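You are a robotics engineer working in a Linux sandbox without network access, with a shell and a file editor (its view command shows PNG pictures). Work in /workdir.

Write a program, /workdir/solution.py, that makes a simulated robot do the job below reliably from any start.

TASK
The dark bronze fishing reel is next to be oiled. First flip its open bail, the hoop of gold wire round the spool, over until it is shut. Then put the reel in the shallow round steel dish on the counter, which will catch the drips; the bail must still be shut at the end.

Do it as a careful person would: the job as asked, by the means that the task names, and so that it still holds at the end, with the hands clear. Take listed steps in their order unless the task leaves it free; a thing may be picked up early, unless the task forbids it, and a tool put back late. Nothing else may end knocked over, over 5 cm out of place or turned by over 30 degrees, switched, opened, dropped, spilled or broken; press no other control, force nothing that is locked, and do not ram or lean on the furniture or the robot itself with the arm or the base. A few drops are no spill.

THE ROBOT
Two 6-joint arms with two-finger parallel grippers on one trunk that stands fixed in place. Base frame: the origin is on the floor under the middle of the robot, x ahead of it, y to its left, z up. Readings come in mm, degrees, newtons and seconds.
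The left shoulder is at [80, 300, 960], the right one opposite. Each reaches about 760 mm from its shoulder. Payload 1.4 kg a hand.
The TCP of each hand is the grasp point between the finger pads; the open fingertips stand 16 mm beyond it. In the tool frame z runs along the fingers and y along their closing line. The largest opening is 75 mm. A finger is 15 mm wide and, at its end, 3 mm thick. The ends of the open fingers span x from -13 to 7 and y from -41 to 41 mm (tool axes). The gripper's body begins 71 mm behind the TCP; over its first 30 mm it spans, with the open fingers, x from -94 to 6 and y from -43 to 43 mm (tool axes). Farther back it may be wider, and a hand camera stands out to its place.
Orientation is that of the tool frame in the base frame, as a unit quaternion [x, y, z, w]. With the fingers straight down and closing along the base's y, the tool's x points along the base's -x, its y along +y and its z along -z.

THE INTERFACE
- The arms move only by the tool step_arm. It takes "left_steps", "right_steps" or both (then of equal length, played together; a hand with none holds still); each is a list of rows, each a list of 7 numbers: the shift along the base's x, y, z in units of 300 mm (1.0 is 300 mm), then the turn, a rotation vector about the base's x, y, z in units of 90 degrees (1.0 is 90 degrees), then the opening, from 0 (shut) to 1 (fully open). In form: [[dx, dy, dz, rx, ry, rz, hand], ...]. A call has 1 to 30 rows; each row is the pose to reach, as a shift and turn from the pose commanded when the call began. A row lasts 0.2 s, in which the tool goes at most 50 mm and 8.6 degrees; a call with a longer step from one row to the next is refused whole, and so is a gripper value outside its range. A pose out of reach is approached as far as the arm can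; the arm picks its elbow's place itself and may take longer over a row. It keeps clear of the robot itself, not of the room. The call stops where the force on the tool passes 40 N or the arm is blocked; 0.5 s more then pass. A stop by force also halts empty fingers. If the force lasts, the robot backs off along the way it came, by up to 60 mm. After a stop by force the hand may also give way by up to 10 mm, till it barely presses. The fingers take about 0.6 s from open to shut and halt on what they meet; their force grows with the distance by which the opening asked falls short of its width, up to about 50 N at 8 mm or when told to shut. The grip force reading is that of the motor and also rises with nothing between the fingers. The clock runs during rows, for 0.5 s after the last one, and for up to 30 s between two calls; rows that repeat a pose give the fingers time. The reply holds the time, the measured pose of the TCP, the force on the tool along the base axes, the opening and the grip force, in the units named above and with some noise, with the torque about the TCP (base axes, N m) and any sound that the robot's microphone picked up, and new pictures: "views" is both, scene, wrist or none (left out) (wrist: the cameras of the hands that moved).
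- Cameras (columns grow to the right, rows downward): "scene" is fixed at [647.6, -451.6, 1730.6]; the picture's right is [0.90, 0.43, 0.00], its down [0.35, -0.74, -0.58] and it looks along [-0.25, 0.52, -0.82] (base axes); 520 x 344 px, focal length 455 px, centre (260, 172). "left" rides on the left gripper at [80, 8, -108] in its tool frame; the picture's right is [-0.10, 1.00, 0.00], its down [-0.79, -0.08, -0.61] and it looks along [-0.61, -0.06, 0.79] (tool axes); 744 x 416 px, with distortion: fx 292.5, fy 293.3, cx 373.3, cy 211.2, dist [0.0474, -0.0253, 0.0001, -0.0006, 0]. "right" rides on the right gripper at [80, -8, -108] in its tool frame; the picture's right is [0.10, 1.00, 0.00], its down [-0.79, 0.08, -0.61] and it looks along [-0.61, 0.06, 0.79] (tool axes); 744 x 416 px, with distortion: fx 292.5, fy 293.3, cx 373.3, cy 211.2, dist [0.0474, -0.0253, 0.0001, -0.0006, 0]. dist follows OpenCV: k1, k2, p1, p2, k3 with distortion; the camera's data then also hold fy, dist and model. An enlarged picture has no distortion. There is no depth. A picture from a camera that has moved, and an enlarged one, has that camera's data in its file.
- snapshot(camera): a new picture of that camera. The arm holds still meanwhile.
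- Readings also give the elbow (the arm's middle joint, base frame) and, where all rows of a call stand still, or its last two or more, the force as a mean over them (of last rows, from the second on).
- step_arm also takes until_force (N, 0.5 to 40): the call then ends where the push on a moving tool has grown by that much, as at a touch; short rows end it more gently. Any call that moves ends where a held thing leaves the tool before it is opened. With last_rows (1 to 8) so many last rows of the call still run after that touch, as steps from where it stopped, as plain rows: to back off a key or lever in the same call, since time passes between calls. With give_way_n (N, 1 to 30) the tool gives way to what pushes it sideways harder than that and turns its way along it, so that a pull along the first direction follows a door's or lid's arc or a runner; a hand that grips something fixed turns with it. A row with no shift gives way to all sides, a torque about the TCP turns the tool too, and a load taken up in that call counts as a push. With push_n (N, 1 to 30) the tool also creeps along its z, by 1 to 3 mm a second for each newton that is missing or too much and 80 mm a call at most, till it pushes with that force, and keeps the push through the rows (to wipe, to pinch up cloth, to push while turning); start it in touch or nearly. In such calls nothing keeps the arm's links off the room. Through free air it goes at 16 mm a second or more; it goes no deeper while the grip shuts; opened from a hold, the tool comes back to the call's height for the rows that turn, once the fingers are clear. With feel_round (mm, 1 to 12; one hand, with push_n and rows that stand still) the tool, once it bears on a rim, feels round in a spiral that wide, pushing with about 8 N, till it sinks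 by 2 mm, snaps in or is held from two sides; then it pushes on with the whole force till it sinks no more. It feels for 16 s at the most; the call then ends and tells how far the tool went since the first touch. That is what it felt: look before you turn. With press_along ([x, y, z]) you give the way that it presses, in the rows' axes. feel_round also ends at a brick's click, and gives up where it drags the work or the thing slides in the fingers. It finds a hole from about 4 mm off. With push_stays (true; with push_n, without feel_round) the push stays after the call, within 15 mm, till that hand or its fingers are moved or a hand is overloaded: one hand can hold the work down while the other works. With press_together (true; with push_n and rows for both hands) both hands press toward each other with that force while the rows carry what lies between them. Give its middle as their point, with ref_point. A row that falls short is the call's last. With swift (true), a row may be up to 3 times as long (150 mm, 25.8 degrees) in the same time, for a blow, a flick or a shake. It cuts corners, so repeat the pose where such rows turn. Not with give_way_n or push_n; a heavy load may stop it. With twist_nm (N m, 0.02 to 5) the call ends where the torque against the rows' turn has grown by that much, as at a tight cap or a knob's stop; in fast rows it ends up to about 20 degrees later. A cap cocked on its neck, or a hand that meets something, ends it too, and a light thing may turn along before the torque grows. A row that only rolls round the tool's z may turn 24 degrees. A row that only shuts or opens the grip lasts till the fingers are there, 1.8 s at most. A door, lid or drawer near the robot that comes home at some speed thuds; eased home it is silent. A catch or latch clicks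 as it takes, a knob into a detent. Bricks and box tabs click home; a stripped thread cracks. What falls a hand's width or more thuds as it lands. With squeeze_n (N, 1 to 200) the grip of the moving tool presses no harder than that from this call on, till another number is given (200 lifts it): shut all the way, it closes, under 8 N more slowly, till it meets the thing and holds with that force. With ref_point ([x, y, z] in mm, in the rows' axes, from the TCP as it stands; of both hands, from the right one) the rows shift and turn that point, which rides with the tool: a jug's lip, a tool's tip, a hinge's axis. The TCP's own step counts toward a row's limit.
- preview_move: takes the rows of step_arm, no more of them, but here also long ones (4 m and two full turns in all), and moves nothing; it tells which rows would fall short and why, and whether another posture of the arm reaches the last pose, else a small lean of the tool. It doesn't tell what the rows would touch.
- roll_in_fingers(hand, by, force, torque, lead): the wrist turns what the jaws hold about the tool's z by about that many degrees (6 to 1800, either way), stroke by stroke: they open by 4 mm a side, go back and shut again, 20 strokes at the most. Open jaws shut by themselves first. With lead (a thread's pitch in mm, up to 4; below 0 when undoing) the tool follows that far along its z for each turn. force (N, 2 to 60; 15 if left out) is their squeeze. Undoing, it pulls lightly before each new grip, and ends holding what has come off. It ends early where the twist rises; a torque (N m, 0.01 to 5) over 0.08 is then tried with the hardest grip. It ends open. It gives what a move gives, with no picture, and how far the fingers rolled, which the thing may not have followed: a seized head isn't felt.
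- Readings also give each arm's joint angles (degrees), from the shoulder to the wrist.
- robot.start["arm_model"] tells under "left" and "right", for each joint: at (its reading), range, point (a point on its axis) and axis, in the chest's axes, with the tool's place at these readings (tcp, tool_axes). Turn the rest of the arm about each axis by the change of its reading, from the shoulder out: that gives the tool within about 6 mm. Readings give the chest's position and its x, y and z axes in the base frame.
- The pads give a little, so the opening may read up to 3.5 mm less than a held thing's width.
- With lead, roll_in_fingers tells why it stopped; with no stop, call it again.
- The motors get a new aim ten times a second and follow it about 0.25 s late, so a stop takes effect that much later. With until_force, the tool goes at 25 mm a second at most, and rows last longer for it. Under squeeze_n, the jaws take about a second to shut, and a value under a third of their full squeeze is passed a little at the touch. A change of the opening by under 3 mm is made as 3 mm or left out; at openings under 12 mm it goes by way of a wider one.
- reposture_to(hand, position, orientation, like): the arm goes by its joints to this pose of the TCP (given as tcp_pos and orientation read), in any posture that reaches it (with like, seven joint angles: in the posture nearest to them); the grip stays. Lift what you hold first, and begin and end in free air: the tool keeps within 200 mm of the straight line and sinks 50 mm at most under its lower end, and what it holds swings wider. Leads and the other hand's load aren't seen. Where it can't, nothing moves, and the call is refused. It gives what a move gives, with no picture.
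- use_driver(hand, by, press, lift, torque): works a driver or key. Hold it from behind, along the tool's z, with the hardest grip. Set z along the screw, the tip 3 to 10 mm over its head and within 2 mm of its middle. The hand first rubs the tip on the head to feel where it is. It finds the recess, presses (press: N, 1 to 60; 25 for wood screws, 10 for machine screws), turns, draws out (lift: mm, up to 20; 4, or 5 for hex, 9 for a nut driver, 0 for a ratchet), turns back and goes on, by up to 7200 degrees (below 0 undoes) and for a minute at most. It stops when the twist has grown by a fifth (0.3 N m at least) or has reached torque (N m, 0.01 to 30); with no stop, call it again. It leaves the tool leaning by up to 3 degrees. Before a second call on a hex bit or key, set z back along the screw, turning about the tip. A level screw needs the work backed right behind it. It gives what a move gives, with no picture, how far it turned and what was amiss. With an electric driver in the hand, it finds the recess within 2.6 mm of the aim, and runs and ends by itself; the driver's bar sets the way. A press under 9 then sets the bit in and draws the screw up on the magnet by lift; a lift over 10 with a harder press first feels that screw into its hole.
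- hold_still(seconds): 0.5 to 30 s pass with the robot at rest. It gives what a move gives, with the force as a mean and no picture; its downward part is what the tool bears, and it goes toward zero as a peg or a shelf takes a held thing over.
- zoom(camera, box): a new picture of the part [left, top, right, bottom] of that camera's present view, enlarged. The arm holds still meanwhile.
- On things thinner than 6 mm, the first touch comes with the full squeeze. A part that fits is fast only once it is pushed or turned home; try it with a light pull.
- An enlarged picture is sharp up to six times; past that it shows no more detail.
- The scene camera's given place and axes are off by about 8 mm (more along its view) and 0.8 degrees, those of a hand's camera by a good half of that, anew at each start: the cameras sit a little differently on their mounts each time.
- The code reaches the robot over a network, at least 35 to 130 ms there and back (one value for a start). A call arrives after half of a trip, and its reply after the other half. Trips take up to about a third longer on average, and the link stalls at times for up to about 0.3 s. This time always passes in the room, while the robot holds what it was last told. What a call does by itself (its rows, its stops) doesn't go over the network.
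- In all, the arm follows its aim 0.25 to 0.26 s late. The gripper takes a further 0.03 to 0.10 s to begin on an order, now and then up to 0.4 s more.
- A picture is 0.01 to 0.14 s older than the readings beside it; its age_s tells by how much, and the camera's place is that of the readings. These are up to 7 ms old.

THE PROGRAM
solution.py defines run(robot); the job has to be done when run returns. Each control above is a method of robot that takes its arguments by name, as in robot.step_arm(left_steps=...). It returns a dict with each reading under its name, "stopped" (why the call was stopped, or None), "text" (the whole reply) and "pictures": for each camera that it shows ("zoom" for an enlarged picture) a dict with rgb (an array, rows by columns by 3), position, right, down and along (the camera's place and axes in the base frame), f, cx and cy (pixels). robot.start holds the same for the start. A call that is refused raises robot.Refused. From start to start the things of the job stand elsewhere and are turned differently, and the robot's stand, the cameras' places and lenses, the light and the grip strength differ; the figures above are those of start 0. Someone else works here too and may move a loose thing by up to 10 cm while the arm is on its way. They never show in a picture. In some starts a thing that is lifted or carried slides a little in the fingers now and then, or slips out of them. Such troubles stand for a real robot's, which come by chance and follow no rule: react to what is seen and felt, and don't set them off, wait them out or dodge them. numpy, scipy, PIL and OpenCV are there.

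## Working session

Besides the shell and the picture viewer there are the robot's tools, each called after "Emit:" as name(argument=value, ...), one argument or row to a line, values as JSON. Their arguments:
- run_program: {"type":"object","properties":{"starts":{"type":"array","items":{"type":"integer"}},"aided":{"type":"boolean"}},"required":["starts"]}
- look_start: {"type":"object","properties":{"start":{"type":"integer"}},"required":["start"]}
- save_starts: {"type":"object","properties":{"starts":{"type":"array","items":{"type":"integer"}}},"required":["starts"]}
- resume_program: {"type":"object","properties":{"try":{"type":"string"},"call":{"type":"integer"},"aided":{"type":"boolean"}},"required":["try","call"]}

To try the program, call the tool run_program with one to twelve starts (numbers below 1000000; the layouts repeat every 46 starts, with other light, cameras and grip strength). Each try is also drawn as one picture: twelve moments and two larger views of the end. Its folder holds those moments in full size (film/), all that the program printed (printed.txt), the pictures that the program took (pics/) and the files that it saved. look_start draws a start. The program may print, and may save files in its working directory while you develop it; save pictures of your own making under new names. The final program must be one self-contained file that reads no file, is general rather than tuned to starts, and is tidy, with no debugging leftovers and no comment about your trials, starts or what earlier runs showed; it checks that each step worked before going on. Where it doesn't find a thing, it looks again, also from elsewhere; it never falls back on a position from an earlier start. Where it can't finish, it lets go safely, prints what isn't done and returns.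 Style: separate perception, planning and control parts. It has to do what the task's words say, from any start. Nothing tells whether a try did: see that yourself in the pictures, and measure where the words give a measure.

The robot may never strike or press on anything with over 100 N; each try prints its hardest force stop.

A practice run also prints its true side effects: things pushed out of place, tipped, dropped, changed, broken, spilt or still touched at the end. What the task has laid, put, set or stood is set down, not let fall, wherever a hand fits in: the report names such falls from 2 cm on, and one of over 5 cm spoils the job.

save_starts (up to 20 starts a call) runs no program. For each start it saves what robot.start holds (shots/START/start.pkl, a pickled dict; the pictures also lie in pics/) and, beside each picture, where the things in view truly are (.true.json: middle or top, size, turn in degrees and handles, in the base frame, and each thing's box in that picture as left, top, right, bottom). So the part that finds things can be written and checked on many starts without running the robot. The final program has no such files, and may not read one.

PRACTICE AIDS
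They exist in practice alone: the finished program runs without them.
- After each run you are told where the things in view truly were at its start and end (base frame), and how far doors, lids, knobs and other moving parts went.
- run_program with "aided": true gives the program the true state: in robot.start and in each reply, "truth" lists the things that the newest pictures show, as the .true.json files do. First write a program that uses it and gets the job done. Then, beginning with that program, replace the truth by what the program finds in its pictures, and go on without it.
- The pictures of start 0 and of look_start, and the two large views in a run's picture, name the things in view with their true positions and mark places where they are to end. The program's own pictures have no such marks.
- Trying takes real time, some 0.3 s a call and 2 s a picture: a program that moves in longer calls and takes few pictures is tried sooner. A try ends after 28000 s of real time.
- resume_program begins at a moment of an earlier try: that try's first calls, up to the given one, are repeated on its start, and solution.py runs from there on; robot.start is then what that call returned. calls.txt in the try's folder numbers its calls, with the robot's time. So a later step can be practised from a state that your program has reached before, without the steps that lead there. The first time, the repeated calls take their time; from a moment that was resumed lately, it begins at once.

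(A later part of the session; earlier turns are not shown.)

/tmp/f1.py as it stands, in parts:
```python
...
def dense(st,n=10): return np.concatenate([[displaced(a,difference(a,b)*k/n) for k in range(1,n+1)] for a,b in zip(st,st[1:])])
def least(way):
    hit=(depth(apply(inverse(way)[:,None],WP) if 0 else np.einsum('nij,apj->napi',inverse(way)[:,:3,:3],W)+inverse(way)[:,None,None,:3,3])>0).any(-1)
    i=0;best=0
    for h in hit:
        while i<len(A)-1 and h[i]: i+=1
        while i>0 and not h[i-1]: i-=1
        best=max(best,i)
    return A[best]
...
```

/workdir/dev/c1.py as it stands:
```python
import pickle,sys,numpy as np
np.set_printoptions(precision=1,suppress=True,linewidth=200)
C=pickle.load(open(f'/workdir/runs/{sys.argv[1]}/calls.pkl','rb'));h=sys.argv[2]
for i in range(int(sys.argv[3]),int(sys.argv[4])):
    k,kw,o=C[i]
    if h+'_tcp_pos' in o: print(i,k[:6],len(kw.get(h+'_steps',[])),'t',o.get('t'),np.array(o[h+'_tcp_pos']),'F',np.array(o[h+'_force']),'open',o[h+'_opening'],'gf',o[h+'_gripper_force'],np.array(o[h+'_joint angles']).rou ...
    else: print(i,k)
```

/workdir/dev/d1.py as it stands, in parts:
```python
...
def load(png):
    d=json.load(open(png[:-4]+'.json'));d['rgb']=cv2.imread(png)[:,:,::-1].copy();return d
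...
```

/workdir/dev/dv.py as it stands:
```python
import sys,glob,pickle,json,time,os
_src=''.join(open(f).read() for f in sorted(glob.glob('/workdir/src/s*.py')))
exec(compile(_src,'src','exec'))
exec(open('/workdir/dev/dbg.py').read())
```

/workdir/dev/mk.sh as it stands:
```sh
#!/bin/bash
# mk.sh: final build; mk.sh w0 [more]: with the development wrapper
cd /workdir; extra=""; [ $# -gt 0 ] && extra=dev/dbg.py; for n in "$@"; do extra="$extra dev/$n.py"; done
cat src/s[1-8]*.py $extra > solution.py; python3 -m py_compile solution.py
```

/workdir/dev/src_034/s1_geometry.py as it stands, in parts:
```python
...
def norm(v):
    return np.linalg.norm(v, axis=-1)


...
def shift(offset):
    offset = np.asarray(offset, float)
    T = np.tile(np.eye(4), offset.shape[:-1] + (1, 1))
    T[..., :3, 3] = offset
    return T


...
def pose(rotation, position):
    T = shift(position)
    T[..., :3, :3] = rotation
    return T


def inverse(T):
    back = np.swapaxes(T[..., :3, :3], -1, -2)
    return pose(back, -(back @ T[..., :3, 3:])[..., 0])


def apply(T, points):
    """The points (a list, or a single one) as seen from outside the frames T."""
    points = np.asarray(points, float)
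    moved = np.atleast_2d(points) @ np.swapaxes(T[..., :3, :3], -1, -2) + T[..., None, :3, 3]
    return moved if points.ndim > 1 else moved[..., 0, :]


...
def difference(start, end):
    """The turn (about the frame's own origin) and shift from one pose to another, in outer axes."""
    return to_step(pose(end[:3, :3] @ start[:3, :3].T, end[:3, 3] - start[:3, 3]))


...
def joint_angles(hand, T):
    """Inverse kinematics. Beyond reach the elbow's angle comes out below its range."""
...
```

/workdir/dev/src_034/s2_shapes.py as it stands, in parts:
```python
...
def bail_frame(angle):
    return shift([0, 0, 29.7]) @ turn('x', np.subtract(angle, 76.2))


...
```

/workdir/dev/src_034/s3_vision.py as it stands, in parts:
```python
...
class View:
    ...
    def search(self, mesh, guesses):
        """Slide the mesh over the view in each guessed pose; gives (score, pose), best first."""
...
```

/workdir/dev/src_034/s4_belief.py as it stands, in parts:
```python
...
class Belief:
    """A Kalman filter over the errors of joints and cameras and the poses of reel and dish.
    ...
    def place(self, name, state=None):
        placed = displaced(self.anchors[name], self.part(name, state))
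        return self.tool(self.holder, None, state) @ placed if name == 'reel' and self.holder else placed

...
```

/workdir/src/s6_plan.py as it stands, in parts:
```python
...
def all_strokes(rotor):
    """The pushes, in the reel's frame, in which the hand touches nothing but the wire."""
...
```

```bash
cd /workdir; cat src/s2_shapes.py
```

```text
# ======================================================================================
# Shapes of the things
# ======================================================================================

COUNTER = 900.

# Look of each material: log brightness, red over green, green over blue, against the counter.
BACKGROUND, BLACK, BRONZE, STEEL, RED, GOLD, CHROME, DIAL, PAN, PAN_WALL, PAN_RIM = range(11)
TONES = np.array([[0, 0, 0], [-1.3, .08, .08], [-.9, .18, .32], [-.5, .1, .1], [-.9, .8, .25],
                  [-.4, .7, 1.6], [-.15, .05, .1], [-.8, .15, .22], [0, .05, .1], [-.35, .07, .14],
                  [.35, .05, .1]], np.float32)

# A part is a tube through sections (x, y, z, half width, half height, material that follows)
# that lie square to `axis` ('t': to the tube itself); `power` 2 is elliptic, more is boxier.
Part = namedtuple('Part', 'name axis power sides sections')

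# The reel's frame: origin at the rotor, z along the spool, x along the stem, the crank at -y.
# The bail's parts are given from its hinge, with the hoop standing along z.
REEL = [
    Part('body', 'z', 3, 16, [
        (.7, 0, -68.5, 4.9, 2, BLACK), (1.1, 0, -66.1, 10.4, 7.7, BLACK),
        (2.9, 0, -62.4, 14.2, 11.1, BLACK), (3.8, 0, -51.9, 20, 13.4, BLACK),
        (3.5, 0, -40.2, 23.6, 13.5, BLACK), (4, 0, -28.1, 22.5, 14, BLACK),
        (2.6, 0, -15.2, 18.2, 13.7, BLACK)]),
    Part('body', 'y', 2, 16, [
        (5.6, 13, -36.6, 11.5, 11.5, BLACK), (5.6, 18.8, -36.6, 9, 9, BLACK),
        (5.6, 19, -36.6, 7.6, 7.6, CHROME), (5.6, 24, -36.6, 6.5, 6.5, CHROME)]),
    Part('stem', 'x', 2.4, 16, [
        (25.5, 0, -32.8, 6.7, 12.3, BRONZE), (36, 0, -26.4, 5.5, 7.3, BRONZE),
        (50.2, 0, -22.4, 4.4, 5.4, BRONZE), (67.2, 0, -19.4, 4.3, 5.4, BRONZE),
        (84, 0, -17.8, 5.9, 8.5, BRONZE), (93.5, 0, -18, 7, 13.6, BRONZE)]),
    Part('foot', 'z', 3, 16, [
        (95.8, 0, -53.2, .6, 4.4, BRONZE), (95.3, 0, -44.7, 1.2, 7.3, BRONZE),
        (95, 0, -17.5, 2.4, 8.2, BRONZE), (95.4, 0, 10, 1.2, 7.1, BRONZE),
        (95.7, 0, 17.3, .6, 4, BRONZE)]),
    Part('switch', 'x', 2, 8, [(-28.4, 3.2, -22.6, 2.8, 2.8, BLACK), (-18.8, 0, -22.1, 3, 3, BLACK)]),
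    Part('crank', 'y', 2, 16, [
        (5.6, -37.3, -36.6, 4.8, 4.8, CHROME), (5.6, -20.2, -36.6, 7.5, 7.5, BLACK),
        (5.6, -18.6, -36.6, 9.5, 9.5, BLACK), (5.6, -13, -36.6, 11, 11, BLACK)]),
    Part('crank', 'z', 2.4, 16, [
        (6, -36.2, -39.1, 3.6, 3, BRONZE), (4.5, -41.3, -29, 3.8, 3.8, BRONZE),
        (1, -51, -10.3, 4.3, 3.5, BRONZE), (-2.5, -60.4, 11.8, 4.3, 3.4, BRONZE),
        (-3.9, -60, 20.7, 3.5, 1.5, BRONZE)]),
    Part('crank', 'y', 2, 16, [
        (-3.4, -103.8, 17.3, 4, 4, BLACK), (-3.4, -100.7, 17.3, 8.9, 8.9, BLACK),
        (-3.4, -92.5, 17.3, 9.7, 9.7, BLACK), (-3.4, -80, 17.3, 8.3, 8.3, BLACK),
        (-3.4, -72.3, 17.3, 6.6, 6.6, CHROME), (-3.4, -70, 17.3, 4.3, 4.3, CHROME),
        (-3.4, -61, 17.3, 4.6, 4.6, CHROME)]),
    Part('rotor', 'z', 2, 16, [
        (0, 0, -15, 20, 20, BRONZE), (0, 0, -11, 20, 20, BRONZE), (0, 0, -7.9, 25.9, 25.9, BRONZE),
        (0, 0, -3.2, 26.9, 26.9, BRONZE), (0, 0, 4.6, 19.7, 19.7, BRONZE)]),
    *[Part('rotor', 'z', 3, 16, [
        (24.6 * s, 0, -7, 7, 9.2, BRONZE), (30.6 * s, 0, -3, 5.2, 10.7, BRONZE),
        (35.9 * s, 0, 4.6, 3.1, 8.6, BRONZE), (35.7 * s, 0, 26.7, 2.7, 8.6, BRONZE),
        (35.7 * s, 0, 36.4, 2.2, 3.6, BRONZE)]) for s in (1, -1)],
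    Part('spool', 'z', 2, 32, [
        (0, 0, z, r, r, material) for z, r, material in [
            (5, 28, STEEL), (6.6, 28, RED), (22.1, 28, STEEL), (28.8, 28, STEEL), (33.8, 19, STEEL),
            (45, 19, STEEL), (46.9, 28.3, RED), (48.6, 28.4, STEEL), (50.8, 28.8, STEEL),
            (53.7, 22.2, STEEL), (53.9, 20.2, DIAL), (57.2, 15, DIAL), (59, 5, DIAL)]]),
    Part('spool', 'y', 2, 8, [
        (0, -17, 58.5, 1.5, 1.7, CHROME), (0, -10.7, 61.4, 2.8, 3.4, CHROME),
        (0, 0, 62.6, 3.2, 3.9, CHROME), (0, 10.7, 61.4, 2.8, 3.4, CHROME),
        (0, 17, 58.5, 1.5, 1.7, CHROME)]),
    Part('bail', 'x', 2, 12, [(40.8, 0, 0, 5, 5, CHROME), (43.8, 0, 0, 5, 5, CHROME)]),
    Part('bail', 'x', 2, 12, [(-43.9, 0, 0, 7, 7, CHROME), (-40.7, 0, 0, 7, 7, CHROME)]),
    Part('bail', 'z', 2, 12, [(-43, 0, 0, 1.5, 5, CHROME), (-50, 0, 23.6, 1.7, 4.5, CHROME)]),
    Part('bail', 'x', 2, 12, [
        (-55.1, 0, 24.4, 3.1, 3.1, CHROME), (-51.8, 0, 24.4, 5.5, 5.5, CHROME),
        (-46.1, 0, 24.4, 5.8, 5.8, CHROME), (-39, 0, 24.4, 5.4, 5.4, CHROME)]),
    Part('wire', 't', 2, 8, [(43.7, 0, 3, 2.2, 2.2, CHROME)] + [
        (x, 0, z, 1.1, 1.1, GOLD) for x, z in [
            (44, 11.9), (41.6, 25.4), (35.2, 38.2), (24.7, 48.7), (11.1, 55.1), (-3.2, 57),
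            (-18.5, 54.3), (-33.1, 45), (-43.5, 30)]]),
]
REEL_CENTRE = np.array([12., -12, 0])
REEL_RADIUS = 112.
REEL_MASS_CENTRE = np.array([4., -6, -7])
BAIL_SHUT, BAIL_OPEN, BAIL_PRESSED = 0, 118, 102  # the last: open, with the reel lying on it
CRANK_HUB, GEAR_RATIO = np.array([5.6, 0, -36.6]), 5.2
# How the reel lies on a flat top: on the rear of its body, the end of its foot and its crank.
RESTING = shift([0, 0, COUNTER + 57]) @ turn('y', 39.55) @ turn('z', 77.24)
# How it lies in the dish, from the dish's middle: body on the floor, crank and stem over the rim.
SEATED = shift([7, -14, 4]) @ displaced(RESTING, np.array([-2.5, 2.5, 0, 0, 0, -COUNTER]))
# How it may lie after a fall: on its belly or the side away from the crank, the spool nearly level.
TOPPLED = [shift([0, 0, COUNTER + 35]) @ turn('y', tilt) @ turn('z', -roll) @ shift(-REEL_MASS_CENTRE)
           for tilt in (85, 68) for roll in range(80, 201, 20)]

DISH_RADIUS, DISH_HEIGHT, DISH_FLOOR = 61., 23., 5.5
DISH = [Part('dish', 'z', 2, 48, [
    (0, 0, z, r, r, material) for z, r, material in [
        (0, 47, PAN_WALL), (19, 55.5, PAN_WALL), (19.8, 60, PAN_WALL), (21.4, DISH_RADIUS, PAN_RIM),
        (DISH_HEIGHT, 59.8, PAN_RIM), (22, 56.5, PAN_RIM), (20.5, 54.7, PAN_WALL), (DISH_FLOOR, 47.8, PAN),
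        (DISH_FLOOR, 1, PAN)]])]

# A finger's sections: z, back and front x, and its inner and outer face from half the opening.
FINGER = np.array([
    [16.8, -7.8, 3.9, .9, 3.2], [13, -11.3, 4.6, .9, 3.6], [0, -21.4, 4.5, .8, 6],
    [-12, -32.1, 5, 1.5, 7.8], [-25, -42.3, 5.4, 1.9, 12.8], [-40, -55, 4.8, 2.8, 20],
    [-55, -74, 8.5, 3.5, 21.7], [-63, -94, 8.6, 4, 21.7]])


def bail_frame(angle):
    return shift([0, 0, 29.7]) @ turn('x', np.subtract(angle, 76.2))


def rings_of(part):
    """The corners of each of a part's sections."""
    sections = np.array(part.sections)
    angle = np.arange(part.sides) * 2 * np.pi / part.sides
    outline = np.stack([np.cos(angle), np.sin(angle)])
    outline *= (abs(outline) ** part.power).sum(0) ** (-1 / part.power) * (1 + 2.5 / part.sides ** 2)
    x, y, z = np.eye(3)
    if part.axis == 't':
        u, v = np.cross(y, unit(np.gradient(sections[:, :3], axis=0))), y
    else:
        u, v = {'x': (y, z), 'y': (-x, z), 'z': (x, y)}[part.axis]
    axes = np.stack([u * sections[:, 3:4], v * sections[:, 4:5]], 1)
    return sections[:, None, :3] + outline.T @ axes


class Mesh:
    """Closed tubes of quads, with points along all edges from which an outline is picked."""

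    def __init__(self, tubes, centre, radius):
        self.centre, self.radius = np.array(centre, float), radius
        self.tubes = [(name, rings.reshape(-1, 3)) for name, rings, _ in tubes]
        corners, faces, edges, materials, names = [], [], [], [], []
        for name, rings, ring_materials in tubes:
            sides = rings.shape[1]
            lids = [np.tile(rings[end].mean(0), (1, sides, 1)) for end in (0, -1)]
            rings = np.concatenate([lids[0], rings, lids[1]])
            here = sum(map(len, corners)) + np.arange(len(rings) * sides).reshape(-1, sides)
            face = sum(map(len, faces)) + np.arange(here.size - sides).reshape(-1, sides)
            beside, face_beside = np.roll(here, -1, 1), np.roll(face, -1, 1)
            corners.append(rings.reshape(-1, 3))
            faces.append(np.stack([here[:-1], beside[:-1], beside[1:], here[1:]], 2).reshape(-1, 4))
            edges.append(np.stack([here[1:-1], beside[1:-1], face[:-1], face[1:]], 2).reshape(-1, 4))
            edges.append(np.stack([beside[1:-2], beside[2:-1], face[1:-1], face_beside[1:-1]], 2).reshape(-1, 4))
            materials.append(np.repeat(ring_materials[:1] + ring_materials, sides))
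            names.append(np.full(face.size, name))
        self.corners, self.faces, self.materials, edges, names = map(
            np.concatenate, (corners, faces, materials, edges, names))
        quads = self.corners[self.faces]
        self.normals = unit(np.cross(quads[:, 2] - quads[:, 0], quads[:, 3] - quads[:, 1]))
        self.middles = quads.mean(1)
        start, span = self.corners[edges[:, 0]], self.corners[edges[:, 1]] - self.corners[edges[:, 0]]
        counts = np.maximum(1, np.round(norm(span) / 2.5)).astype(int)
        share = np.concatenate([np.arange(count) + .5 for count in counts])
        self.pieces = np.repeat(span / counts[:, None], counts, 0)
        self.points = np.repeat(start, counts, 0) + self.pieces * share[:, None]
        self.flanks = np.repeat(edges[:, 2:], counts, 0)
        self.seams = self.materials[self.flanks[:, 0]] != self.materials[self.flanks[:, 1]]
        self.names = names[self.flanks[:, 0]]


def tube_of(part, frame=np.eye(4)):
    return part.name, apply(frame, rings_of(part)), [section[5] for section in part.sections]


@functools.lru_cache(64)
def reel_mesh(bail, rotor=0):
    hoop = turn('z', -rotor) @ bail_frame(bail)
    frames = {'rotor': turn('z', -rotor), 'bail': hoop, 'wire': hoop,
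              'crank': shift(CRANK_HUB) @ turn('y', -rotor / GEAR_RATIO) @ shift(-CRANK_HUB)}
    return Mesh([tube_of(part, frames.get(part.name, np.eye(4))) for part in REEL], REEL_CENTRE, REEL_RADIUS)


@functools.lru_cache(None)
def wire_points():
    """Points 2 mm apart along the gold wire, in the bail's frame."""
    line = np.array(next(part.sections for part in REEL if part.name == 'wire'))[1:, :3]
    length = np.r_[0, np.cumsum(norm(np.diff(line, axis=0)))]
    return np.transpose([np.interp(np.arange(0, length[-1], 2), length, column) for column in line.T])


@functools.lru_cache(None)
def dish_mesh():
    return Mesh([tube_of(part) for part in DISH], [0, 0, 12], 75.)


@functools.lru_cache(None)
def finger_mesh(opening):
    tubes = []
    for side in (1, -1):
        rings = [[(x, side * (opening / 2 + y), z)
                  for x, y in ((front, inner), (front, outer), (back, outer), (back, inner))][::-side]
                 for z, back, front, inner, outer in FINGER]
        tubes.append(('finger', np.array(rings), [BLACK] * len(FINGER)))
    return Mesh(tubes, [0, 0, -20], 90.)


def block(xs, ys, zs, radius):
    return [(x, y, z, radius) for x in xs for y in ys for z in zs]


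@functools.lru_cache(None)
def hand_balls(opening):
    """Balls (x, y, z, radius) in the tool frame that fill the fingers, gripper and camera."""
    balls = []
    for z in (14.5, 10, 5, 0, -6, -13, -21, -30, -41, -54):
        back, front, inner, outer = (np.interp(-z, -FINGER[:, 0], column) for column in FINGER.T[1:])
        radius = max(2., .55 * (outer - inner))
        count = int(np.ceil((front - back - 2 * radius) / max(5, 1.5 * radius))) + 1
        y = (opening + inner + outer) / 2
        balls += block(np.linspace(back + radius, front - radius, count), (y, -y), [z], radius)
    width = max(43, opening / 2 + 22) - 18
    balls += block(np.linspace(-76, -10, 4), np.linspace(-width, width, 4), [-83], 22)
    balls += block([-44], [0], (-115, -140, -166), 36)
    balls += block(np.linspace(0, 66, 5), [0], [-118], 15) + block([88], (-8, 8), [-116], 19)
    return np.array(balls)


def arm_balls(hand, joints, opening):
    """Centres and radii of balls that fill an arm from the elbow on, in the base frame."""
    _, elbow, forearm, wrist, tcp = link_frames(hand, joints)
    groups = [(tcp, hand_balls(opening)),
              (wrist, np.array(block((-35, -70), [0], [0], 38) + block([-35], [0], [-40], 42))),
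              (elbow, np.array([(*(FOREARM * share), 46) for share in np.linspace(0, 1, 6)]))]
    return (np.concatenate([apply(frame, balls[:, :3]) for frame, balls in groups], -2),
            np.concatenate([balls[:, 3] for _, balls in groups]))
```

```bash
cd /workdir; export OMP_NUM_THREADS=1; python3 dev/c1.py 037_start346 left 19 28; python3 dev/c1.py 037_start346 left 39 49; cat > /tmp/f2.py <<'E'
__name__='x'
exec(open('/tmp/f1.py').read())
np.set_printoptions(precision=1,suppress=True,linewidth=200)
import sys
d='runs/'+sys.argv[1]
N=open(d+'/notes.txt').read().split('\n');L=pickle.load(open(d+'/log.pkl','rb'));C=pickle.load(open(d+'/calls.pkl','rb'))
for k,n in enumerate(N):
    if ' flip ' not in n: continue
    tag=n.split()[3];h={'l':'left','r':'right'}[tag[1]]
    bo=next((j for j in range(k,len(N)) if 'back_out' in N[j]),None);c=int(N[bo].split()[0][1:])
    i=max(int(re.search(r'#(\d+)',x).group(1)) for x in N[k:bo] if '#' in x)
    b=Belief();b.__dict__.update(copy.deepcopy(L[i+1][3]));b0=L[i][3]
    def tool(c):
        o=C[c][2];return inverse(b.place('reel'))@b.tool(h,joint_angles(h,pose(Rotation.from_quat(o[h+'_orientation']).as_matrix(),o[h+'_tcp_pos'])))
    S,cs=all_strokes(4*round(b0['rotor']/4));T=[tool(c-4+j) for j in range(5)]
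    w=np.argmin([norm(difference(s[0],T[0]))+norm(difference(s[-1],T[-1])) for s in S]);st=S[w]
    print(tag,'cost',cs[w],'rotor',b0['rotor'])
    for j in range(5):
        P=apply(inverse(st[j])@bail_frame(np.linspace(135,52,5)[j]-13),WP)
        print('  ',j,'err in tool',(inverse(st[j])@T[j])[:3,3],'err reel',difference(st[j],T[j]),'tip',apply(st[j],[0,0,16.8]),'z',st[j][:3,2].round(2),'x',st[j][:3,0].round(2))
    print('  least plan',least(dense(st)),'actual',least(dense(np.array(T))))
    for ax in range(3):
        print('   shift axis',ax,[least(shift(np.eye(3)[ax]*e)@dense(st)) for e in (-8,-6,-4,-2,2,4,6,8)])
E
python3 /tmp/f2.py 037_start346; python3 /tmp/f2.py 037_start202
```

```text
19 zoom
20 step_a 2 t 77.5 [547.1 317.4 982.8] F [-2.3 -3.5  0.1] open 0.0 gf 31.3 [-21.  53.   0.  53.  64.  14.  -4.] []
21 step_a 4 t 78.9 [557.7 294.1 976.6] F [7.3 7.  0.7] open 0.0 gf 31.6 [-18.  49.   0.  64.  44.  14.  10.] []
22 step_a 4 t 80.2 [567.5 272.6 970.1] F [ 8.3  7.3 -0.6] open 0.0 gf 31.5 [-16.  48.   0.  68.  33.  16.  18.] []
23 step_a 5 t 81.8 [565.  273.7 982.8] F [6.6 3.2 0. ] open 0.0 gf 31.4 [-16.  39.   0.  79.  20.  21.  16.] []
24 step_a 5 t 83.3 [558.7 273.7 998.6] F [4.6 1.9 0. ] open 0.0 gf 31.4 [-15.  30.   0.  91.   6.  25.  13.] []
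25 step_a 5 t 84.9 [ 547.4  266.5 1007.6] F [6.7 3.4 0.3] open 0.0 gf 31.4 [-14.  22.   0. 103.  -8.  29.  10.] []
26 step_a 5 t 86.5 [ 534.3  259.9 1013.4] F [5.7 1.2 0.3] open 0.0 gf 31.1 [-12.  14.   0. 115. -21.  34.   5.] []
27 step_a 2 t 87.4 [ 534.3  259.9 1013.4] F [3.5 1.3 0.3] open 0.0 gf 31.1 [-12.  14.   0. 115. -21.  34.   5.] []
39 zoom
40 step_a 2 t 135.5 [538.7 313.4 983.5] F [-2.3 -1.8  0.8] open 0.0 gf 41.3 [-22.  33.   0.  96.   0.  18.  40.] []
41 step_a 5 t 137.0 [555.1 291.2 975. ] F [-1.5  0.8  1.4] open 0.0 gf 41.6 [-19.  35.   0.  96.  -7.  21.  46.] []
42 step_a 4 t 138.4 [569.  271.8 967.6] F [-5.  -0.3  1.5] open 0.0 gf 40.6 [-16.  38.   0.  95. -11.  24.  49.] []
43 step_a 1 t 139.1 [570.2 272.4 969.8] F [-4.5 -0.5 -0.6] open 0.0 gf 40.6 [-16.  38.   0.  94. -11.  24.  49.] []
44 step_a 4 t 140.5 [569.3 275.1 982.1] F [ 8.1  2.2 -2.1] open 0.0 gf 40.9 [-16.  34.   0.  98. -16.  26.  45.] []
45 step_a 4 t 141.9 [563.3 273.7 995.6] F [4.8 2.7 0.5] open 0.0 gf 41.0 [-16.  29.   0. 103. -22.  29.  42.] []
46 step_a 4 t 143.2 [ 552.5  269.2 1008.3] F [ 5.4  0.9 -2.8] open 0.0 gf 41.1 [-15.  24.   0. 110. -30.  31.  38.] []
47 step_a 4 t 144.6 [ 537.7  259.2 1014.1] F [ 4.5  1.4 -0.2] open 0.0 gf 41.1 [-14.  19.   0. 118. -38.  33.  34.] []
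48 step_a 2 t 145.5 [ 537.6  259.2 1014.1] F [4.2 1.3 0. ] open 0.0 gf 41.2 [-14.  19.   0. 118. -38.  33.  34.] []
Fl(74,14) cost 2.607589311298253 rotor 0
   0 err in tool [0.6 0.3 0.2] err reel [ 0.4 -0.  -0.3  0.1  0.1 -0.7] tip [ 24.7 -37.6  41.9] z [-0.9 -0.2 -0.4] x [ 0.2  0.6 -0.8]
   1 err in tool [1.9 1.6 0.5] err reel [ 0.7 -0.1  0.3  0.5 -0.8 -2.4] tip [ 24.7 -29.4  55.1] z [-0.9 -0.2 -0.3] x [ 0.2  0.4 -0.9]
   2 err in tool [-0.4  0.9 -1.4] err reel [ 0.  -0.   0.2  1.5 -0.5  0.7] tip [ 24.7 -16.9  64. ] z [-0.9 -0.3 -0.2] x [ 0.2  0.1 -1. ]
   3 err in tool [ 1.1 -0.1  0.5] err reel [-0.  -0.1  0.1 -0.2 -0.2 -1.2] tip [24.7 -2.1 67.3] z [-0.9 -0.4 -0.2] x [ 0.2 -0.1 -1. ]
   4 err in tool [0.2 0.2 0.2] err reel [-0.1  0.   0.2 -0.  -0.3 -0.2] tip [24.7 12.8 64.6] z [-0.9 -0.4 -0.1] x [ 0.2 -0.3 -0.9]
  least plan 38.0 actual 39.0
   shift axis 0 [np.float64(34.0), np.float64(35.0), np.float64(36.0), np.float64(38.0), np.float64(40.0), np.float64(41.0), np.float64(43.0), np.float64(45.0)]
   shift axis 1 [np.float64(48.0), np.float64(46.0), np.float64(43.0), np.float64(41.0), np.float64(37.0), np.float64(35.0), np.float64(33.0), np.float64(32.0)]
   shift axis 2 [np.float64(28.0), np.float64(31.0), np.float64(34.0), np.float64(36.0), np.float64(41.0), np.float64(44.0), np.float64(46.0), np.float64(49.0)]
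Fl(86,11) cost 3.523933100652755 rotor 2
   0 err in tool [-0.4 -0.6  0.1] err reel [-0.2  0.1  0.  -0.3  0.2  0.6] tip [ 21.3 -40.8  45.5] z [-0.9 -0.3 -0.2] x [-0.   0.6 -0.8]
   1 err in tool [-0.1  2.9  0.1] err reel [ 0.  -0.   0.3  1.  -2.5 -1.2] tip [ 21.3 -31.2  59.2] z [-0.9 -0.3 -0.1] x [-0.   0.5 -0.9]
   2 err in tool [0.3 4.  0.3] err reel [ 0.2 -0.   0.6  1.2 -3.6 -1.4] tip [ 21.3 -17.3  68.2] z [-0.9 -0.3 -0.1] x [-0.   0.3 -0.9]
   3 err in tool [-0.6  3.  -0.2] err reel [-0.1  0.2  0.5  1.3 -2.8  0.2] tip [21.3 -1.2 71.2] z [-0.9 -0.3 -0. ] x [-0.   0.1 -1. ]
   4 err in tool [1.5 0.9 0.8] err reel [ 0.3 -0.1 -0.3 -0.4 -1.2 -1.4] tip [21.3 14.8 67.9] z [-0.9 -0.3  0. ] x [-0. -0. -1.]
  least plan 38.0 actual 37.0
   shift axis 0 [np.float64(34.0), np.float64(35.0), np.float64(36.0), np.float64(37.0), np.float64(39.0), np.float64(40.0), np.float64(41.0), np.float64(42.0)]
   shift axis 1 [np.float64(45.0), np.float64(43.0), np.float64(41.0), np.float64(40.0), np.float64(36.0), np.float64(35.0), np.float64(33.0), np.float64(32.0)]
   shift axis 2 [np.float64(27.0), np.float64(30.0), np.float64(33.0), np.float64(35.0), np.float64(40.0), np.float64(42.0), np.float64(45.0), np.float64(47.0)]
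Fl(62,27) cost 2.760369126690482 rotor 0
   0 err in tool [ 1.9  1.1 -1. ] err reel [ 0.1 -0.6 -0.1  0.7  2.3  0.1] tip [ 22.2 -38.9  43.8] z [-0.8 -0.1 -0.6] x [-0.3  0.9  0.2]
   1 err in tool [-5.2  3.2  5. ] err reel [ 0.5 -0.3  0.6 -0.4 -4.7 -6.4] tip [ 22.2 -28.9  57.2] z [-0.8 -0.2 -0.6] x [-0.3  0.9  0.2]
   2 err in tool [-0.6  0.9 -0.6] err reel [-0.  -0.1  0.1  1.2 -0.2 -0.4] tip [ 22.2 -14.6  65.8] z [-0.8 -0.2 -0.6] x [-0.3  0.9  0.1]
   3 err in tool [-0.5  0.9 -0.9] err reel [ 0.5  0.2 -0.2  1.3 -0.1 -0.3] tip [22.2  1.9 68.4] z [-0.8 -0.2 -0.6] x [-0.3  0.9  0.1]
   4 err in tool [-1.3  0.4  1.1] err reel [ 0.3 -0.1  0.2 -0.2 -1.3 -1.1] tip [22.2 18.2 64.5] z [-0.8 -0.2 -0.6] x [-0.3  0.9  0.1]
  least plan 40.0 actual 41.0
   shift axis 0 [np.float64(41.0), np.float64(40.0), np.float64(41.0), np.float64(40.0), np.float64(40.0), np.float64(40.0), np.float64(40.0), np.float64(39.0)]
   shift axis 1 [np.float64(49.0), np.float64(47.0), np.float64(45.0), np.float64(42.0), np.float64(38.0), np.float64(36.0), np.float64(34.0), np.float64(32.0)]
   shift axis 2 [np.float64(34.0), np.float64(36.0), np.float64(37.0), np.float64(39.0), np.float64(41.0), np.float64(42.0), np.float64(44.0), np.float64(45.0)]
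Fl(74,14) cost 2.607589311298253 rotor 0
   0 err in tool [-1.  -0.4  0.7] err reel [-0.3 -0.  -0.1 -1.  -0.4  0.7] tip [ 24.7 -37.6  41.9] z [-0.9 -0.2 -0.4] x [ 0.2  0.6 -0.8]
   1 err in tool [0.8 1.5 0.1] err reel [ 0.1 -0.2 -0.1  0.6 -1.1 -1.1] tip [ 24.7 -29.4  55.1] z [-0.9 -0.2 -0.3] x [ 0.2  0.4 -0.9]
   2 err in tool [ 0.7  4.3 -0.1] err reel [-0.3 -0.3  0.5  1.7 -3.9 -0.9] tip [ 24.7 -16.9  64. ] z [-0.9 -0.3 -0.2] x [ 0.2  0.1 -1. ]
   3 err in tool [1.  0.7 0.5] err reel [ 0.3 -0.1  0.1  0.  -0.9 -1. ] tip [24.7 -2.1 67.3] z [-0.9 -0.4 -0.2] x [ 0.2 -0.1 -1. ]
   4 err in tool [0.7 0.1 0.4] err reel [ 0.1 -0.1 -0.2 -0.2 -0.5 -0.6] tip [24.7 12.8 64.6] z [-0.9 -0.4 -0.1] x [ 0.2 -0.3 -0.9]
  least plan 38.0 actual 38.0
   shift axis 0 [np.float64(34.0), np.float64(35.0), np.float64(36.0), np.float64(38.0), np.float64(40.0), np.float64(41.0), np.float64(43.0), np.float64(45.0)]
   shift axis 1 [np.float64(48.0), np.float64(46.0), np.float64(43.0), np.float64(41.0), np.float64(37.0), np.float64(35.0), np.float64(33.0), np.float64(32.0)]
   shift axis 2 [np.float64(28.0), np.float64(31.0), np.float64(34.0), np.float64(36.0), np.float64(41.0), np.float64(44.0), np.float64(46.0), np.float64(49.0)]
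Fl(71,1) cost 1.8676488396176465 rotor 0
   0 err in tool [-0.3 -0.4 -0. ] err reel [-0.  -0.   0.1 -0.1  0.2  0.5] tip [ 18.6 -40.3  47.4] z [-1.   0.  -0.2] x [ 0.2  0.5 -0.8]
   1 err in tool [-1.4  0.4  0.2] err reel [ 0.3 -0.  -0.1 -0.5 -0.8  1.1] tip [ 18.6 -30.   61.1] z [-1.  -0.  -0.2] x [ 0.2  0.4 -0.9]
   2 err in tool [ 1.1  4.7 -1.1] err reel [ 0.2  0.1  0.9  1.7 -4.3 -1.8] tip [ 18.6 -15.3  69.9] z [-1.  -0.1 -0.2] x [ 0.2  0.2 -0.9]
   3 err in tool [-0.4  1.   0.4] err reel [-0.2  0.2  0.2 -0.3 -1.1  0.2] tip [18.6  1.5 72.5] z [-1.  -0.1 -0.2] x [ 0.2  0.1 -1. ]
   4 err in tool [1.7 0.1 1. ] err reel [ 0.5 -0.3  0.1 -0.6 -0.3 -1.9] tip [18.6 18.1 68.5] z [-1.  -0.1 -0.2] x [ 0.2 -0.  -1. ]
  least plan 41.0 actual 39.0
   shift axis 0 [np.float64(40.0), np.float64(40.0), np.float64(41.0), np.float64(41.0), np.float64(41.0), np.float64(41.0), np.float64(42.0), np.float64(42.0)]
   shift axis 1 [np.float64(50.0), np.float64(47.0), np.float64(45.0), np.float64(43.0), np.float64(39.0), np.float64(37.0), np.float64(35.0), np.float64(34.0)]
   shift axis 2 [np.float64(34.0), np.float64(35.0), np.float64(37.0), np.float64(39.0), np.float64(43.0), np.float64(44.0), np.float64(46.0), np.float64(47.0)]
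```

```bash
cd /workdir; sed -n 10,34p runs/037_start346/notes.txt; echo; grep -A9 " flip " runs/037_start202/notes.txt | grep -v set_grip; cat runs/036_start346/printed.txt; cat runs/035_start346/notes.txt | sed -n 8,40p
```

```text
c15 t64 flip Fl(74,14)
   #4 c18 left left 0.79 245 ok  d  
   #5 c19 left reel 0.70 758 ok bail 118 0 d [ 0.5  0.   0.9  2.6  0.8 -0.1] 
c19 t75 set_grip (('left', 0), array([547.8, 320.3, 979. ]))
c26 t86 back_out 
c26 t86 set_grip (('left', 0), array([ 541.1,  265.5, 1014.1]))
c28 t90 survey 
c30 t95 set_grip (('left', 75.0), array([ 282.2,  403.3, 1214.9]))
   #7 c32 scene reel 0.63 1112 ok bail 118 -1 d [-0.2 -0.1 -0.5 -0.6  1.1 -0. ] 
   #8 c33 scene dish 0.63 654 ok  d [ 0.  -0.   0.  -0.3 -0.1  0. ] 
c33 t96 choose_step 
c33 t96 inspect left reel
   #10 c36 left reel 0.63 1080 ok bail 118 2 d [ 0.3  0.2  0.6  1.3 -1.5 -0.1] 
c36 t116 flip Fl(86,11)
   #11 c39 left reel 0.63 693 ok bail 118 2 d [ 0.3 -0.1  0.1  0.8  0.9 -0.2] 
c39 t133 set_grip (('left', 0), array([543. , 316. , 981.4]))
c47 t145 back_out 
c47 t145 set_grip (('left', 0), array([ 543.7,  262.6, 1015.2]))
c49 t148 survey 
c51 t153 set_grip (('left', 75.0), array([ 281.5,  404.6, 1216.5]))
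   #12 c53 scene reel 0.64 1109 ok bail 0 2 d [-0.1 -0.3  2.8 -2.8 -0.2 -0.2] 
   #13 c54 scene dish 0.64 650 ok  d [ 0.  -0.  -0.  -0.2 -0.2  0. ] 
c54 t154 choose_step 
c54 t154 inspect left dish
   #14 c57 left dish 0.60 512 ok  d [-0.1  0.1 -0.  -8.6 -7.9  0.2] 

c15 t71 flip Fl(62,27)
   #4 c18 left left 0.73 254 ok  d  
   #5 c19 left reel 0.70 1232 ok bail 118 0 d [ 0.7  0.3  0.2 -4.5  6.5 -0.1] 
c31 t98 back_out 
c33 t101 survey 
   #7 c37 scene reel 0.70 1211 ok bail 118 0 d [-0.2 -0.1  0.8 -0.8  0.4 -0. ] 
   #8 c38 scene dish 0.72 356 ok  d [-0.   0.  -0.   0.1  0.2  0. ] 
--
c41 t125 flip Fl(74,14)
   #10 c44 left reel 0.73 695 ok bail 118 0 d [ 0.3  0.1  0.2  0.7 -0.9 -0.7] 
c55 t149 back_out 
c57 t152 survey 
   #12 c61 scene reel 0.71 1210 ok bail 118 0 d [-0.3 -0.2  0.1 -1.4  0.3  0.1] 
   #13 c62 scene dish 0.72 368 ok  d [-0.   0.  -0.   0.1  0.1  0. ] 
c62 t158 choose_step 
--
c65 t173 flip Fl(71,1)
   #15 c68 left reel 0.70 615 ok bail 118 0 d [ 0.2 -0.1  0.2  0.9  0.4 -0.4] 
c77 t196 back_out 
c79 t199 survey 
   #16 c83 scene reel 0.72 1098 ok bail 0 0 d [-0.4 -0.1  0.1 -1.  -0.1 -0.1] 
   #17 c84 scene dish 0.72 368 ok  d [-0.   0.  -0.   0.1  0.1  0. ] 
c84 t206 choose_step 
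start tool in reel [ 37.2 -36.3  47.3] true {'ba': 118.0, 'ro': -1.7, 'gr': 1.9, 'cr': -0.3, 'an': -22.0, 'sm': 0.0} reel moved [-0.7 -0.1 -0.6 -6.3 -7.5  0.2]
1 tool in reel [ 36.9 -34.4  51.8] true {'ba': 118.0, 'ro': -1.7, 'gr': 1.9, 'cr': -0.3, 'an': -22.0, 'sm': 0.0} reel moved [-0.7 -0.1 -0.6 -6.3 -7.5  0.2]
1 tool in reel [ 38.  -27.7  57. ] true {'ba': 116.8, 'ro': -4.5, 'gr': 2.5, 'cr': -0.9, 'an': -22.0, 'sm': 0.0} reel moved [-0.3 -0.1 -0.9 -6.3 -7.5  0.2]
2 tool in reel [ 37.4 -22.4  60.8] true {'ba': 110.1, 'ro': -4.3, 'gr': 10.4, 'cr': -0.8, 'an': -22.0, 'sm': 0.0} reel moved [ 1.2  0.7  0.4 -6.3 -8.5  0.2]
2 tool in reel [ 38.4 -15.8  66.4] true {'ba': 100.2, 'ro': -4.4, 'cr': -0.8, 'gr': 12.2, 'an': -22.0, 'sm': 0.0} reel moved [ 1.5  0.8  0.8 -6.3 -9.5  0.2]
3 tool in reel [39.9 -6.  68.7] true {'ba': 85.4, 'ro': -4.3, 'cr': -0.8, 'gr': 16.0, 'an': -22.0, 'sm': 0.0} reel moved [ 1.2  0.9  1.3 -7.3 -9.5  0.2]
3 tool in reel [40.1  2.3 70.6] true {'ba': 68.9, 'ro': -3.2, 'cr': -0.6, 'gr': 16.6, 'an': -22.0, 'sm': 0.0} reel moved [-1.1 -0.4  1.4 -8.3 -6.5  0.2]
4 tool in reel [41.5 11.  68.3] true {'ba': -0.0, 'ro': -3.1, 'cr': -0.6, 'an': -22.0, 'gr': 16.6, 'sm': 0.0} reel moved [-1.1 -0.4  1.4 -8.3 -6.5  0.2]
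4 tool in reel [41.8 17.6 66.2] true {'ba': -0.0, 'ro': -3.1, 'cr': -0.6, 'an': -22.0, 'gr': 16.6, 'sm': 0.0} reel moved [-1.1 -0.4  1.4 -8.3 -6.5  0.2]
calls 50 t 102 cpu 67 fails 1
   #2 c14 left left 0.60 247 ok  d  
   #3 c15 left reel 0.65 1097 ok bail 118 0 d [-0.2  0.   0.2  9.8 -7.1  0. ] err [-0.3  0.1 -0.1  1.2  7.9 -0.1] 118.0 -1.7
c15 t64 flip Fl(74,14)
   #4 c18 left left 0.79 244 ok  d  
   #5 c19 left reel 0.70 756 ok bail 118 0 d [ 0.6 -0.   0.9  3.1  0.9 -0.1] err [ 0.3  0.1  0.7  4.6  8.6 -0.1] 118.0 -1.7
c19 t76 set_grip (('left', 0), array([547.6, 319.3, 978.3]))
c23 t86 back_out 
c23 t86 set_grip (('left', 0), array([ 541.8,  265.4, 1014.2]))
c25 t89 survey 
c27 t94 set_grip (('left', 75.0), array([ 283. ,  403.9, 1215.3]))
   #7 c29 scene reel 0.64 1114 ok bail 118 -1 d [-0.2 -0.1 -0.5 -0.6  1.1 -0.1] err [ 0.  -0.1  0.3  4.9  7.7 -0.2] 118.0 -2.6
   #8 c30 scene dish 0.63 655 ok  d [ 0.  -0.   0.  -0.3 -0.1  0. ] err [10.4 17.5  0. ]
c30 t95 choose_step 
c30 t95 inspect left reel
   #10 c33 left reel 0.63 1119 ok bail 118 2 d [ 0.4  0.2  0.4  0.2 -1.8  0.1] err [ 0.4  0.2  0.7  5.   5.7 -0.1] 118.0 -2.6
c33 t119 flip Fl(74,14)
   #11 c36 left reel 0.63 759 ok bail 118 2 d [ 0.6 -0.1 -0.   1.1  1.3 -0.2] err [ 1.1  0.1  0.7  6.1  7.  -0.3] 118.0 -2.6
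c36 t138 set_grip (('left', 0), array([548.3, 322.9, 977.6]))
c43 t150 back_out 
c43 t150 set_grip (('left', 0), array([ 542.3,  264.6, 1014.1]))
c45 t153 survey 
c47 t158 set_grip (('left', 75.0), array([ 282.3,  403.8, 1214.8]))
   #12 c49 scene reel 0.62 1081 ok bail 0 2 d [-0.4 -0.3  1.6 -0.9  0.3 -0.3] err [ 0.5 -0.5  0.7  6.2  7.3 -0.6] -0.0 -3.1
   #13 c50 scene dish 0.63 653 ok  d [ 0.  -0.   0.  -0.3 -0.3  0. ] err [13.6 17.1  0. ]
c50 t160 choose_step 
c50 t160 inspect left dish
   #14 c54 left dish 0.58 665 ok  d [-0.   0.  -0.  -8.  -6.4  0.1] err [ 5.6 10.7  0.1]
c54 t174 inspect left reel
   #15 c57 left reel 0.64 1126 ok bail 0 2 d [-0.2  0.1  0.4 -0.3  0.   0.6] err [ 0.2  0.   1.1  3.9  8.4 -0.1] -0.0 -3.1
c57 t183 pick_up Ll(74,27)
   #16 c60 left reel 0.69 823 ok bail 0 2 d [ 0.2  0.2  0.4 -1.1 -0.8  0.2] err [0.4 0.3 1.5 2.8 7.7 0.1] -0.0 -3.1
c67 t199 set_grip (('left', 0), array([556.2, 233. , 989.5]))
c70 t203 deliver 
```

```bash
cd /workdir; sed -n 18,30p runs/037_start346/calls.txt | cut -c1-160; cat dev/dbg.py | head -40; cat > /tmp/mkrep.py <<'E'
import pickle,sys
C=pickle.load(open('/workdir/runs/037_start346/calls.pkl','rb'))
calls=[C[i][1] for i in range(23,27)]
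src=f'''
import numpy as np, cv2
CALLS={calls!r}
def parts(t):
    return [(x.get('name'),x.get('middle'),{{k:v for k,v in x.items() if 'turn' in k or 'angle' in k}}) for x in t if any(w in x.get('name','') for w in ('bronze reel bail','bronze reel grip','bronze reel drag'))]
def run(robot):
    ims=[]
    for kw in CALLS:
        o=robot.step_arm(**kw,views='wrist')
        print(o['t'],o['left_tcp_pos'],o['left_force'],parts(o['truth']),[l for l in o['text'].split('\\n') if 'sound' in l])
        ims.append(cv2.resize(o['pictures']['left']['rgb'][120:330,260:520,::-1],None,fx=2.5,fy=2.5,interpolation=cv2.INTER_CUBIC))
    cv2.imwrite('stages.png',np.vstack([np.hstack(ims[:2]),np.hstack(ims[2:])]))
'''
open('/workdir/solution.py','w').write(src)
E
python3 /tmp/mkrep.py
```

```text
18 75.3 s snapshot
19 75.7 s zoom
20 77.5 s step_arm
21 78.9 s step_arm
22 80.2 s step_arm
23 81.8 s step_arm
24 83.3 s step_arm
25 84.9 s step_arm
26 86.5 s step_arm
27 87.4 s step_arm
28 89.6 s step_arm
29 93.5 s step_arm
30 94.6 s hold_still

import pickle,time
np.set_printoptions(precision=1,suppress=True,linewidth=200)
def true_reel(truth):
    T={x['name'].replace('bronze reel','').strip():x for x in truth or []}
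    if 'rotor' not in T: return None
    Z=-unit(T['rotor']['axis']);o=np.array(T['rotor']['pivot'])
    if 'crank' in T: Y=-np.array(T['crank']['axis']);X=np.cross(Y,Z)
    elif 'grip' in T: Y=np.array(T['grip']['axis']);X=np.cross(Y,Z)
    elif '' in T:
        X=unit(np.array(T['']['centre'])-o);X=unit(X-Z*(X@Z));X=Rotation.from_rotvec(-Z*np.arctan2(3.5,39.3)).apply(X);Y=np.cross(Z,X)
    else: return None
    U,_,V=np.linalg.svd(np.c_[X,Y,Z]);return pose(U@V,o)
def true_dish(truth):
    D=[x['centre'] for x in truth or [] if 'dish' in x['name']]
    return np.array([D[0][0],D[0][1],D[0][2]-11.]) if D else None
def true_parts(truth): return {x['name'].replace('bronze reel ','')[:2]:x['now'] for x in truth or [] if 'now' in x}
def layout(s):
    import glob,json
    t=[]
    for f in glob.glob(f'/workdir/shots/{s}/pics/*.true.json'):
        d=json.load(open(f));t+=d if isinstance(d,list) else d['things']
    return true_reel(t),true_dish(t)
def overlay(v,m,X,txt='',size=300):
    X=inverse(v.frame)@X;i,n,L,_=v.outline(m,X);P=apply(X,m.points[i]);D=m.pieces[i]@X[:3,:3].T/4;k=size/v.size
    o=(255*(v.rgb[:,:,::-1]/max(v.rgb.max(),1))**.7).astype(np.uint8);o[~v.valid]//=2;o=np.ascontiguousarray(cv2.resize(o,(size,size),interpolation=cv2.INTER_AREA))
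    f=lambda P:np.round(((v.pixels(P)+.5)*k-.5)*16).astype(int)
    for a,b in zip(f(P-D),f(P+D)): cv2.line(o,tuple(a),tuple(b),(0,255,0),1,cv2.LINE_AA,4)
    cv2.putText(o,txt,(3,14),0,.45,(0,0,255),1,cv2.LINE_AA)
    return o
def sheet(ims,nc,name='/workdir/viz/a.png'):
    ims=list(ims)
    while len(ims)%nc: ims.append(ims[0]*0)
    cv2.imwrite(name,np.vstack([np.hstack(ims[i:i+nc]) for i in range(0,len(ims),nc)]))
```

Emit:
resume_program(
  try="037_start346",
  call=22,
  aided=true,
)

```text
start 346: the program ran to its end; ended at 87 s after 4 calls; force stops 0; side effects: none; picture: runs/038_start346/film.png
truly, at the start (base frame, mm): bronze reel bail middle [581.0, 207.0, 987.0], turned to 118.0 degrees (shut 0.0, open 118.0); bronze reel middle [513.0, 232.0, 949.0], turned -156.0 degrees; parts dish middle [460.0, -247.0, 911.0], turned 173.0 degrees; bronze reel rotor middle [540.0, 204.0, 960.0], turned to -1.7 degrees (shut 0.0, open 360.0); bronze reel spool middle [553.0, 214.0, 980.0], turned -156.0 degrees; bronze reel drag knob middle [567.0, 226.0, 1002.0], turned -156.0 degrees; bronze reel crank middle [562.0, 212.0, 917.0], turned to -0.3 degrees (shut 0.0, open 360.0); bronze reel grip middle [612.0, 234.0, 917.0], turned to 1.9 degrees (shut 0.0, open 360.0)
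truly, at the end (base frame, mm): bronze reel bail middle [581.0, 208.0, 986.0], turned to 118.0 degrees (shut 0.0, open 118.0); bronze reel middle [513.0, 233.0, 949.0], turned -156.0 degrees; parts dish middle [460.0, -247.0, 911.0], turned 173.0 degrees; bronze reel drag knob middle [566.0, 228.0, 1002.0], turned -156.0 degrees; bronze reel spool middle [552.0, 216.0, 980.0], turned -156.0 degrees; bronze reel rotor middle [540.0, 205.0, 960.0], turned to -2.6 degrees (shut 0.0, open 360.0); bronze reel crank middle [561.0, 213.0, 917.0], turned to -0.5 degrees (shut 0.0, open 360.0); bronze reel grip middle [611.0, 236.0, 917.0], turned to 10.5 degrees (shut 0.0, open 360.0); small silver reel spool middle [772.0, 231.0, 962.0], turned -103.0 degrees; small silver reel rotor middle [773.0, 218.0, 946.0], turned to -0.0 degrees (shut 0.0, open 360.0); small silver reel middle [744.0, 214.0, 938.0], turned -103.0 degrees; small silver reel bail middle [791.0, 243.0, 959.0], turned to -0.0 degrees (shut 0.0, open 118.0); small silver reel crank middle [778.0, 235.0, 913.0], turned to -0.0 degrees (shut 0.0, open 360.0); small silver reel grip middle [787.0, 277.0, 913.0], turned to 0.0 degrees (shut 0.0, open 360.0); small silver reel drag knob middle [807.0, 135.0, 906.0], turned -90.0 degrees; torn tissue scrap middle [782.0, 71.0, 906.0], its own corners [[754.0, 58.0, 902.0], [789.0, 45.0, 900.0], [798.0, 76.0, 902.0], [779.0, 98.0, 900.0]], 64% lying open
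truly, parts that move: bronze reel bail turns from 0 (shut) to 118 (open) degrees: 118 at the start, 118 to 118 on the way, 118 at the end; bronze reel rotor turns from 0 (shut) to 360 (open) degrees: -1.7 at the start, -2.8 to -1.7 on the way, -2.6 at the end; bronze reel crank turns from 0 (shut) to 360 (open) degrees: -0.3 at the start, -0.5 to -0.3 on the way, -0.5 at the end; bronze reel grip turns from 0 (shut) to 360 (open) degrees: 1.9 at the start, 1.8 to 10.5 on the way, 10.5 at the end; small silver reel rotor turns from 0 (shut) to 360 (open) degrees: -0 at the start, -0 to -0 on the way, -0 at the end; small silver reel crank turns from 0 (shut) to 360 (open) degrees: -0 at the start, -0 to -0 on the way, -0 at the end; small silver reel grip turns from 0 (shut) to 360 (open) degrees: 0 at the start, 0 to 0 on the way, 0 at the end; small silver reel bail turns from 0 (shut) to 118 (open) degrees: -0 at the start, -0 to -0 on the way, -0 at the end
81.9 [565.2, 274.2, 982.9] [9.0, 5.7, 0.4] [('bronze reel bail', None, {}), ('bronze reel drag knob', None, {}), ('bronze reel grip', None, {})] []
83.5 [559.3, 273.6, 997.6] [4.5, 2.5, 0.0] [('bronze reel bail', None, {}), ('bronze reel drag knob', None, {}), ('bronze reel grip', None, {})] []
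85.0 [548.0, 267.0, 1007.7] [8.0, 2.6, -0.3] [('bronze reel bail', None, {}), ('bronze reel drag knob', None, {}), ('bronze reel grip', None, {})] []
86.8 [534.0, 259.9, 1012.3] [2.8, 1.4, 2.5] [('bronze reel bail', None, {}), ('bronze reel drag knob', None, {}), ('bronze reel grip', None, {})] []
```

```bash
cd /workdir; dev/mk.sh w0; ls runs/038_start346 runs/036_start346; diff <(python3 dev/c1.py 036_start346 left 19 26) <(python3 dev/c1.py 035_start346 left 19 26)
```

```text
runs/036_start346:
calls.pkl
calls.txt
film
film.png
fits0.png
log.pkl
notes.txt
pics
printed.txt
solution.py
steps.png

runs/038_start346:
calls.txt
film
film.png
pics
printed.txt
solution.py
stages.png
2,7c2,7
< 20 step_a 2 t 88.9 [536.3 311.5 981.7] F [-1.1 -0.1  0.8] open 0.0 gf 31.3 [-22.  36.   0.  91.  10.  17.  43.] []
< 21 step_a 5 t 90.5 [556.3 289.3 973.7] F [-4.7 -2.6 -0.5] open 0.0 gf 31.2 [-19.  39.   0.  90.   2.  19.  51.] []
< 22 step_a 1 t 91.4 [557.8 289.7 973.7] F [-3.3 -1.6  0.1] open 0.0 gf 31.5 [-19.  39.   0.  90.   2.  19.  51.] []
< 23 step_a 4 t 92.7 [570.8 270.3 969.6] F [-2.9 -0.6  1.4] open 0.0 gf 31.4 [-16.  40.   0.  90.  -4.  21.  56.] []
< 24 step_a 1 t 93.5 [571.4 270.2 968.2] F [-5.9 -0.9  1.5] open 0.0 gf 31.4 [-16.  41.   0.  90.  -4.  21.  56.] []
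< 25 snapshot
---
> 20 step_a 2 t 78.4 [547.  316.1 983.5] F [-3.9 -3.1 -0.2] open 0.0 gf 31.3 [-21.  54.   0.  52.  66.  14.  -5.] []
> 21 step_a 4 t 79.7 [557.5 294.5 977.6] F [10.1  8.9 -1. ] open 0.0 gf 31.5 [-18.  49.   0.  64.  44.  15.  10.] []
> 22 step_a 4 t 81.1 [567.2 272.3 970.7] F [ 4.1  2.9 -0.5] open 0.0 gf 31.5 [-16.  48.   0.  68.  33.  16.  18.] []
> 23 step_a 20 t 85.7 [ 534.7  259.7 1013.2] F [ 6.   2.2 -1.1] open 0.0 gf 31.7 [-12.  15.   0. 115. -22.  34.   5.] []
> 24 step_a 2 t 86.6 [ 534.8  259.8 1013. ] F [3.6 2.  0.6] open 0.0 gf 31.4 [-12.  15.   0. 115. -22.  34.   5.] []
> 25 step_a 8 t 88.8 [ 496.2  296.5 1022.5] F [ 3.7  0.9 -0.1] open 0.0 gf 31.4 [-19.   8.   0. 119. -15.  27.   1.] []
```

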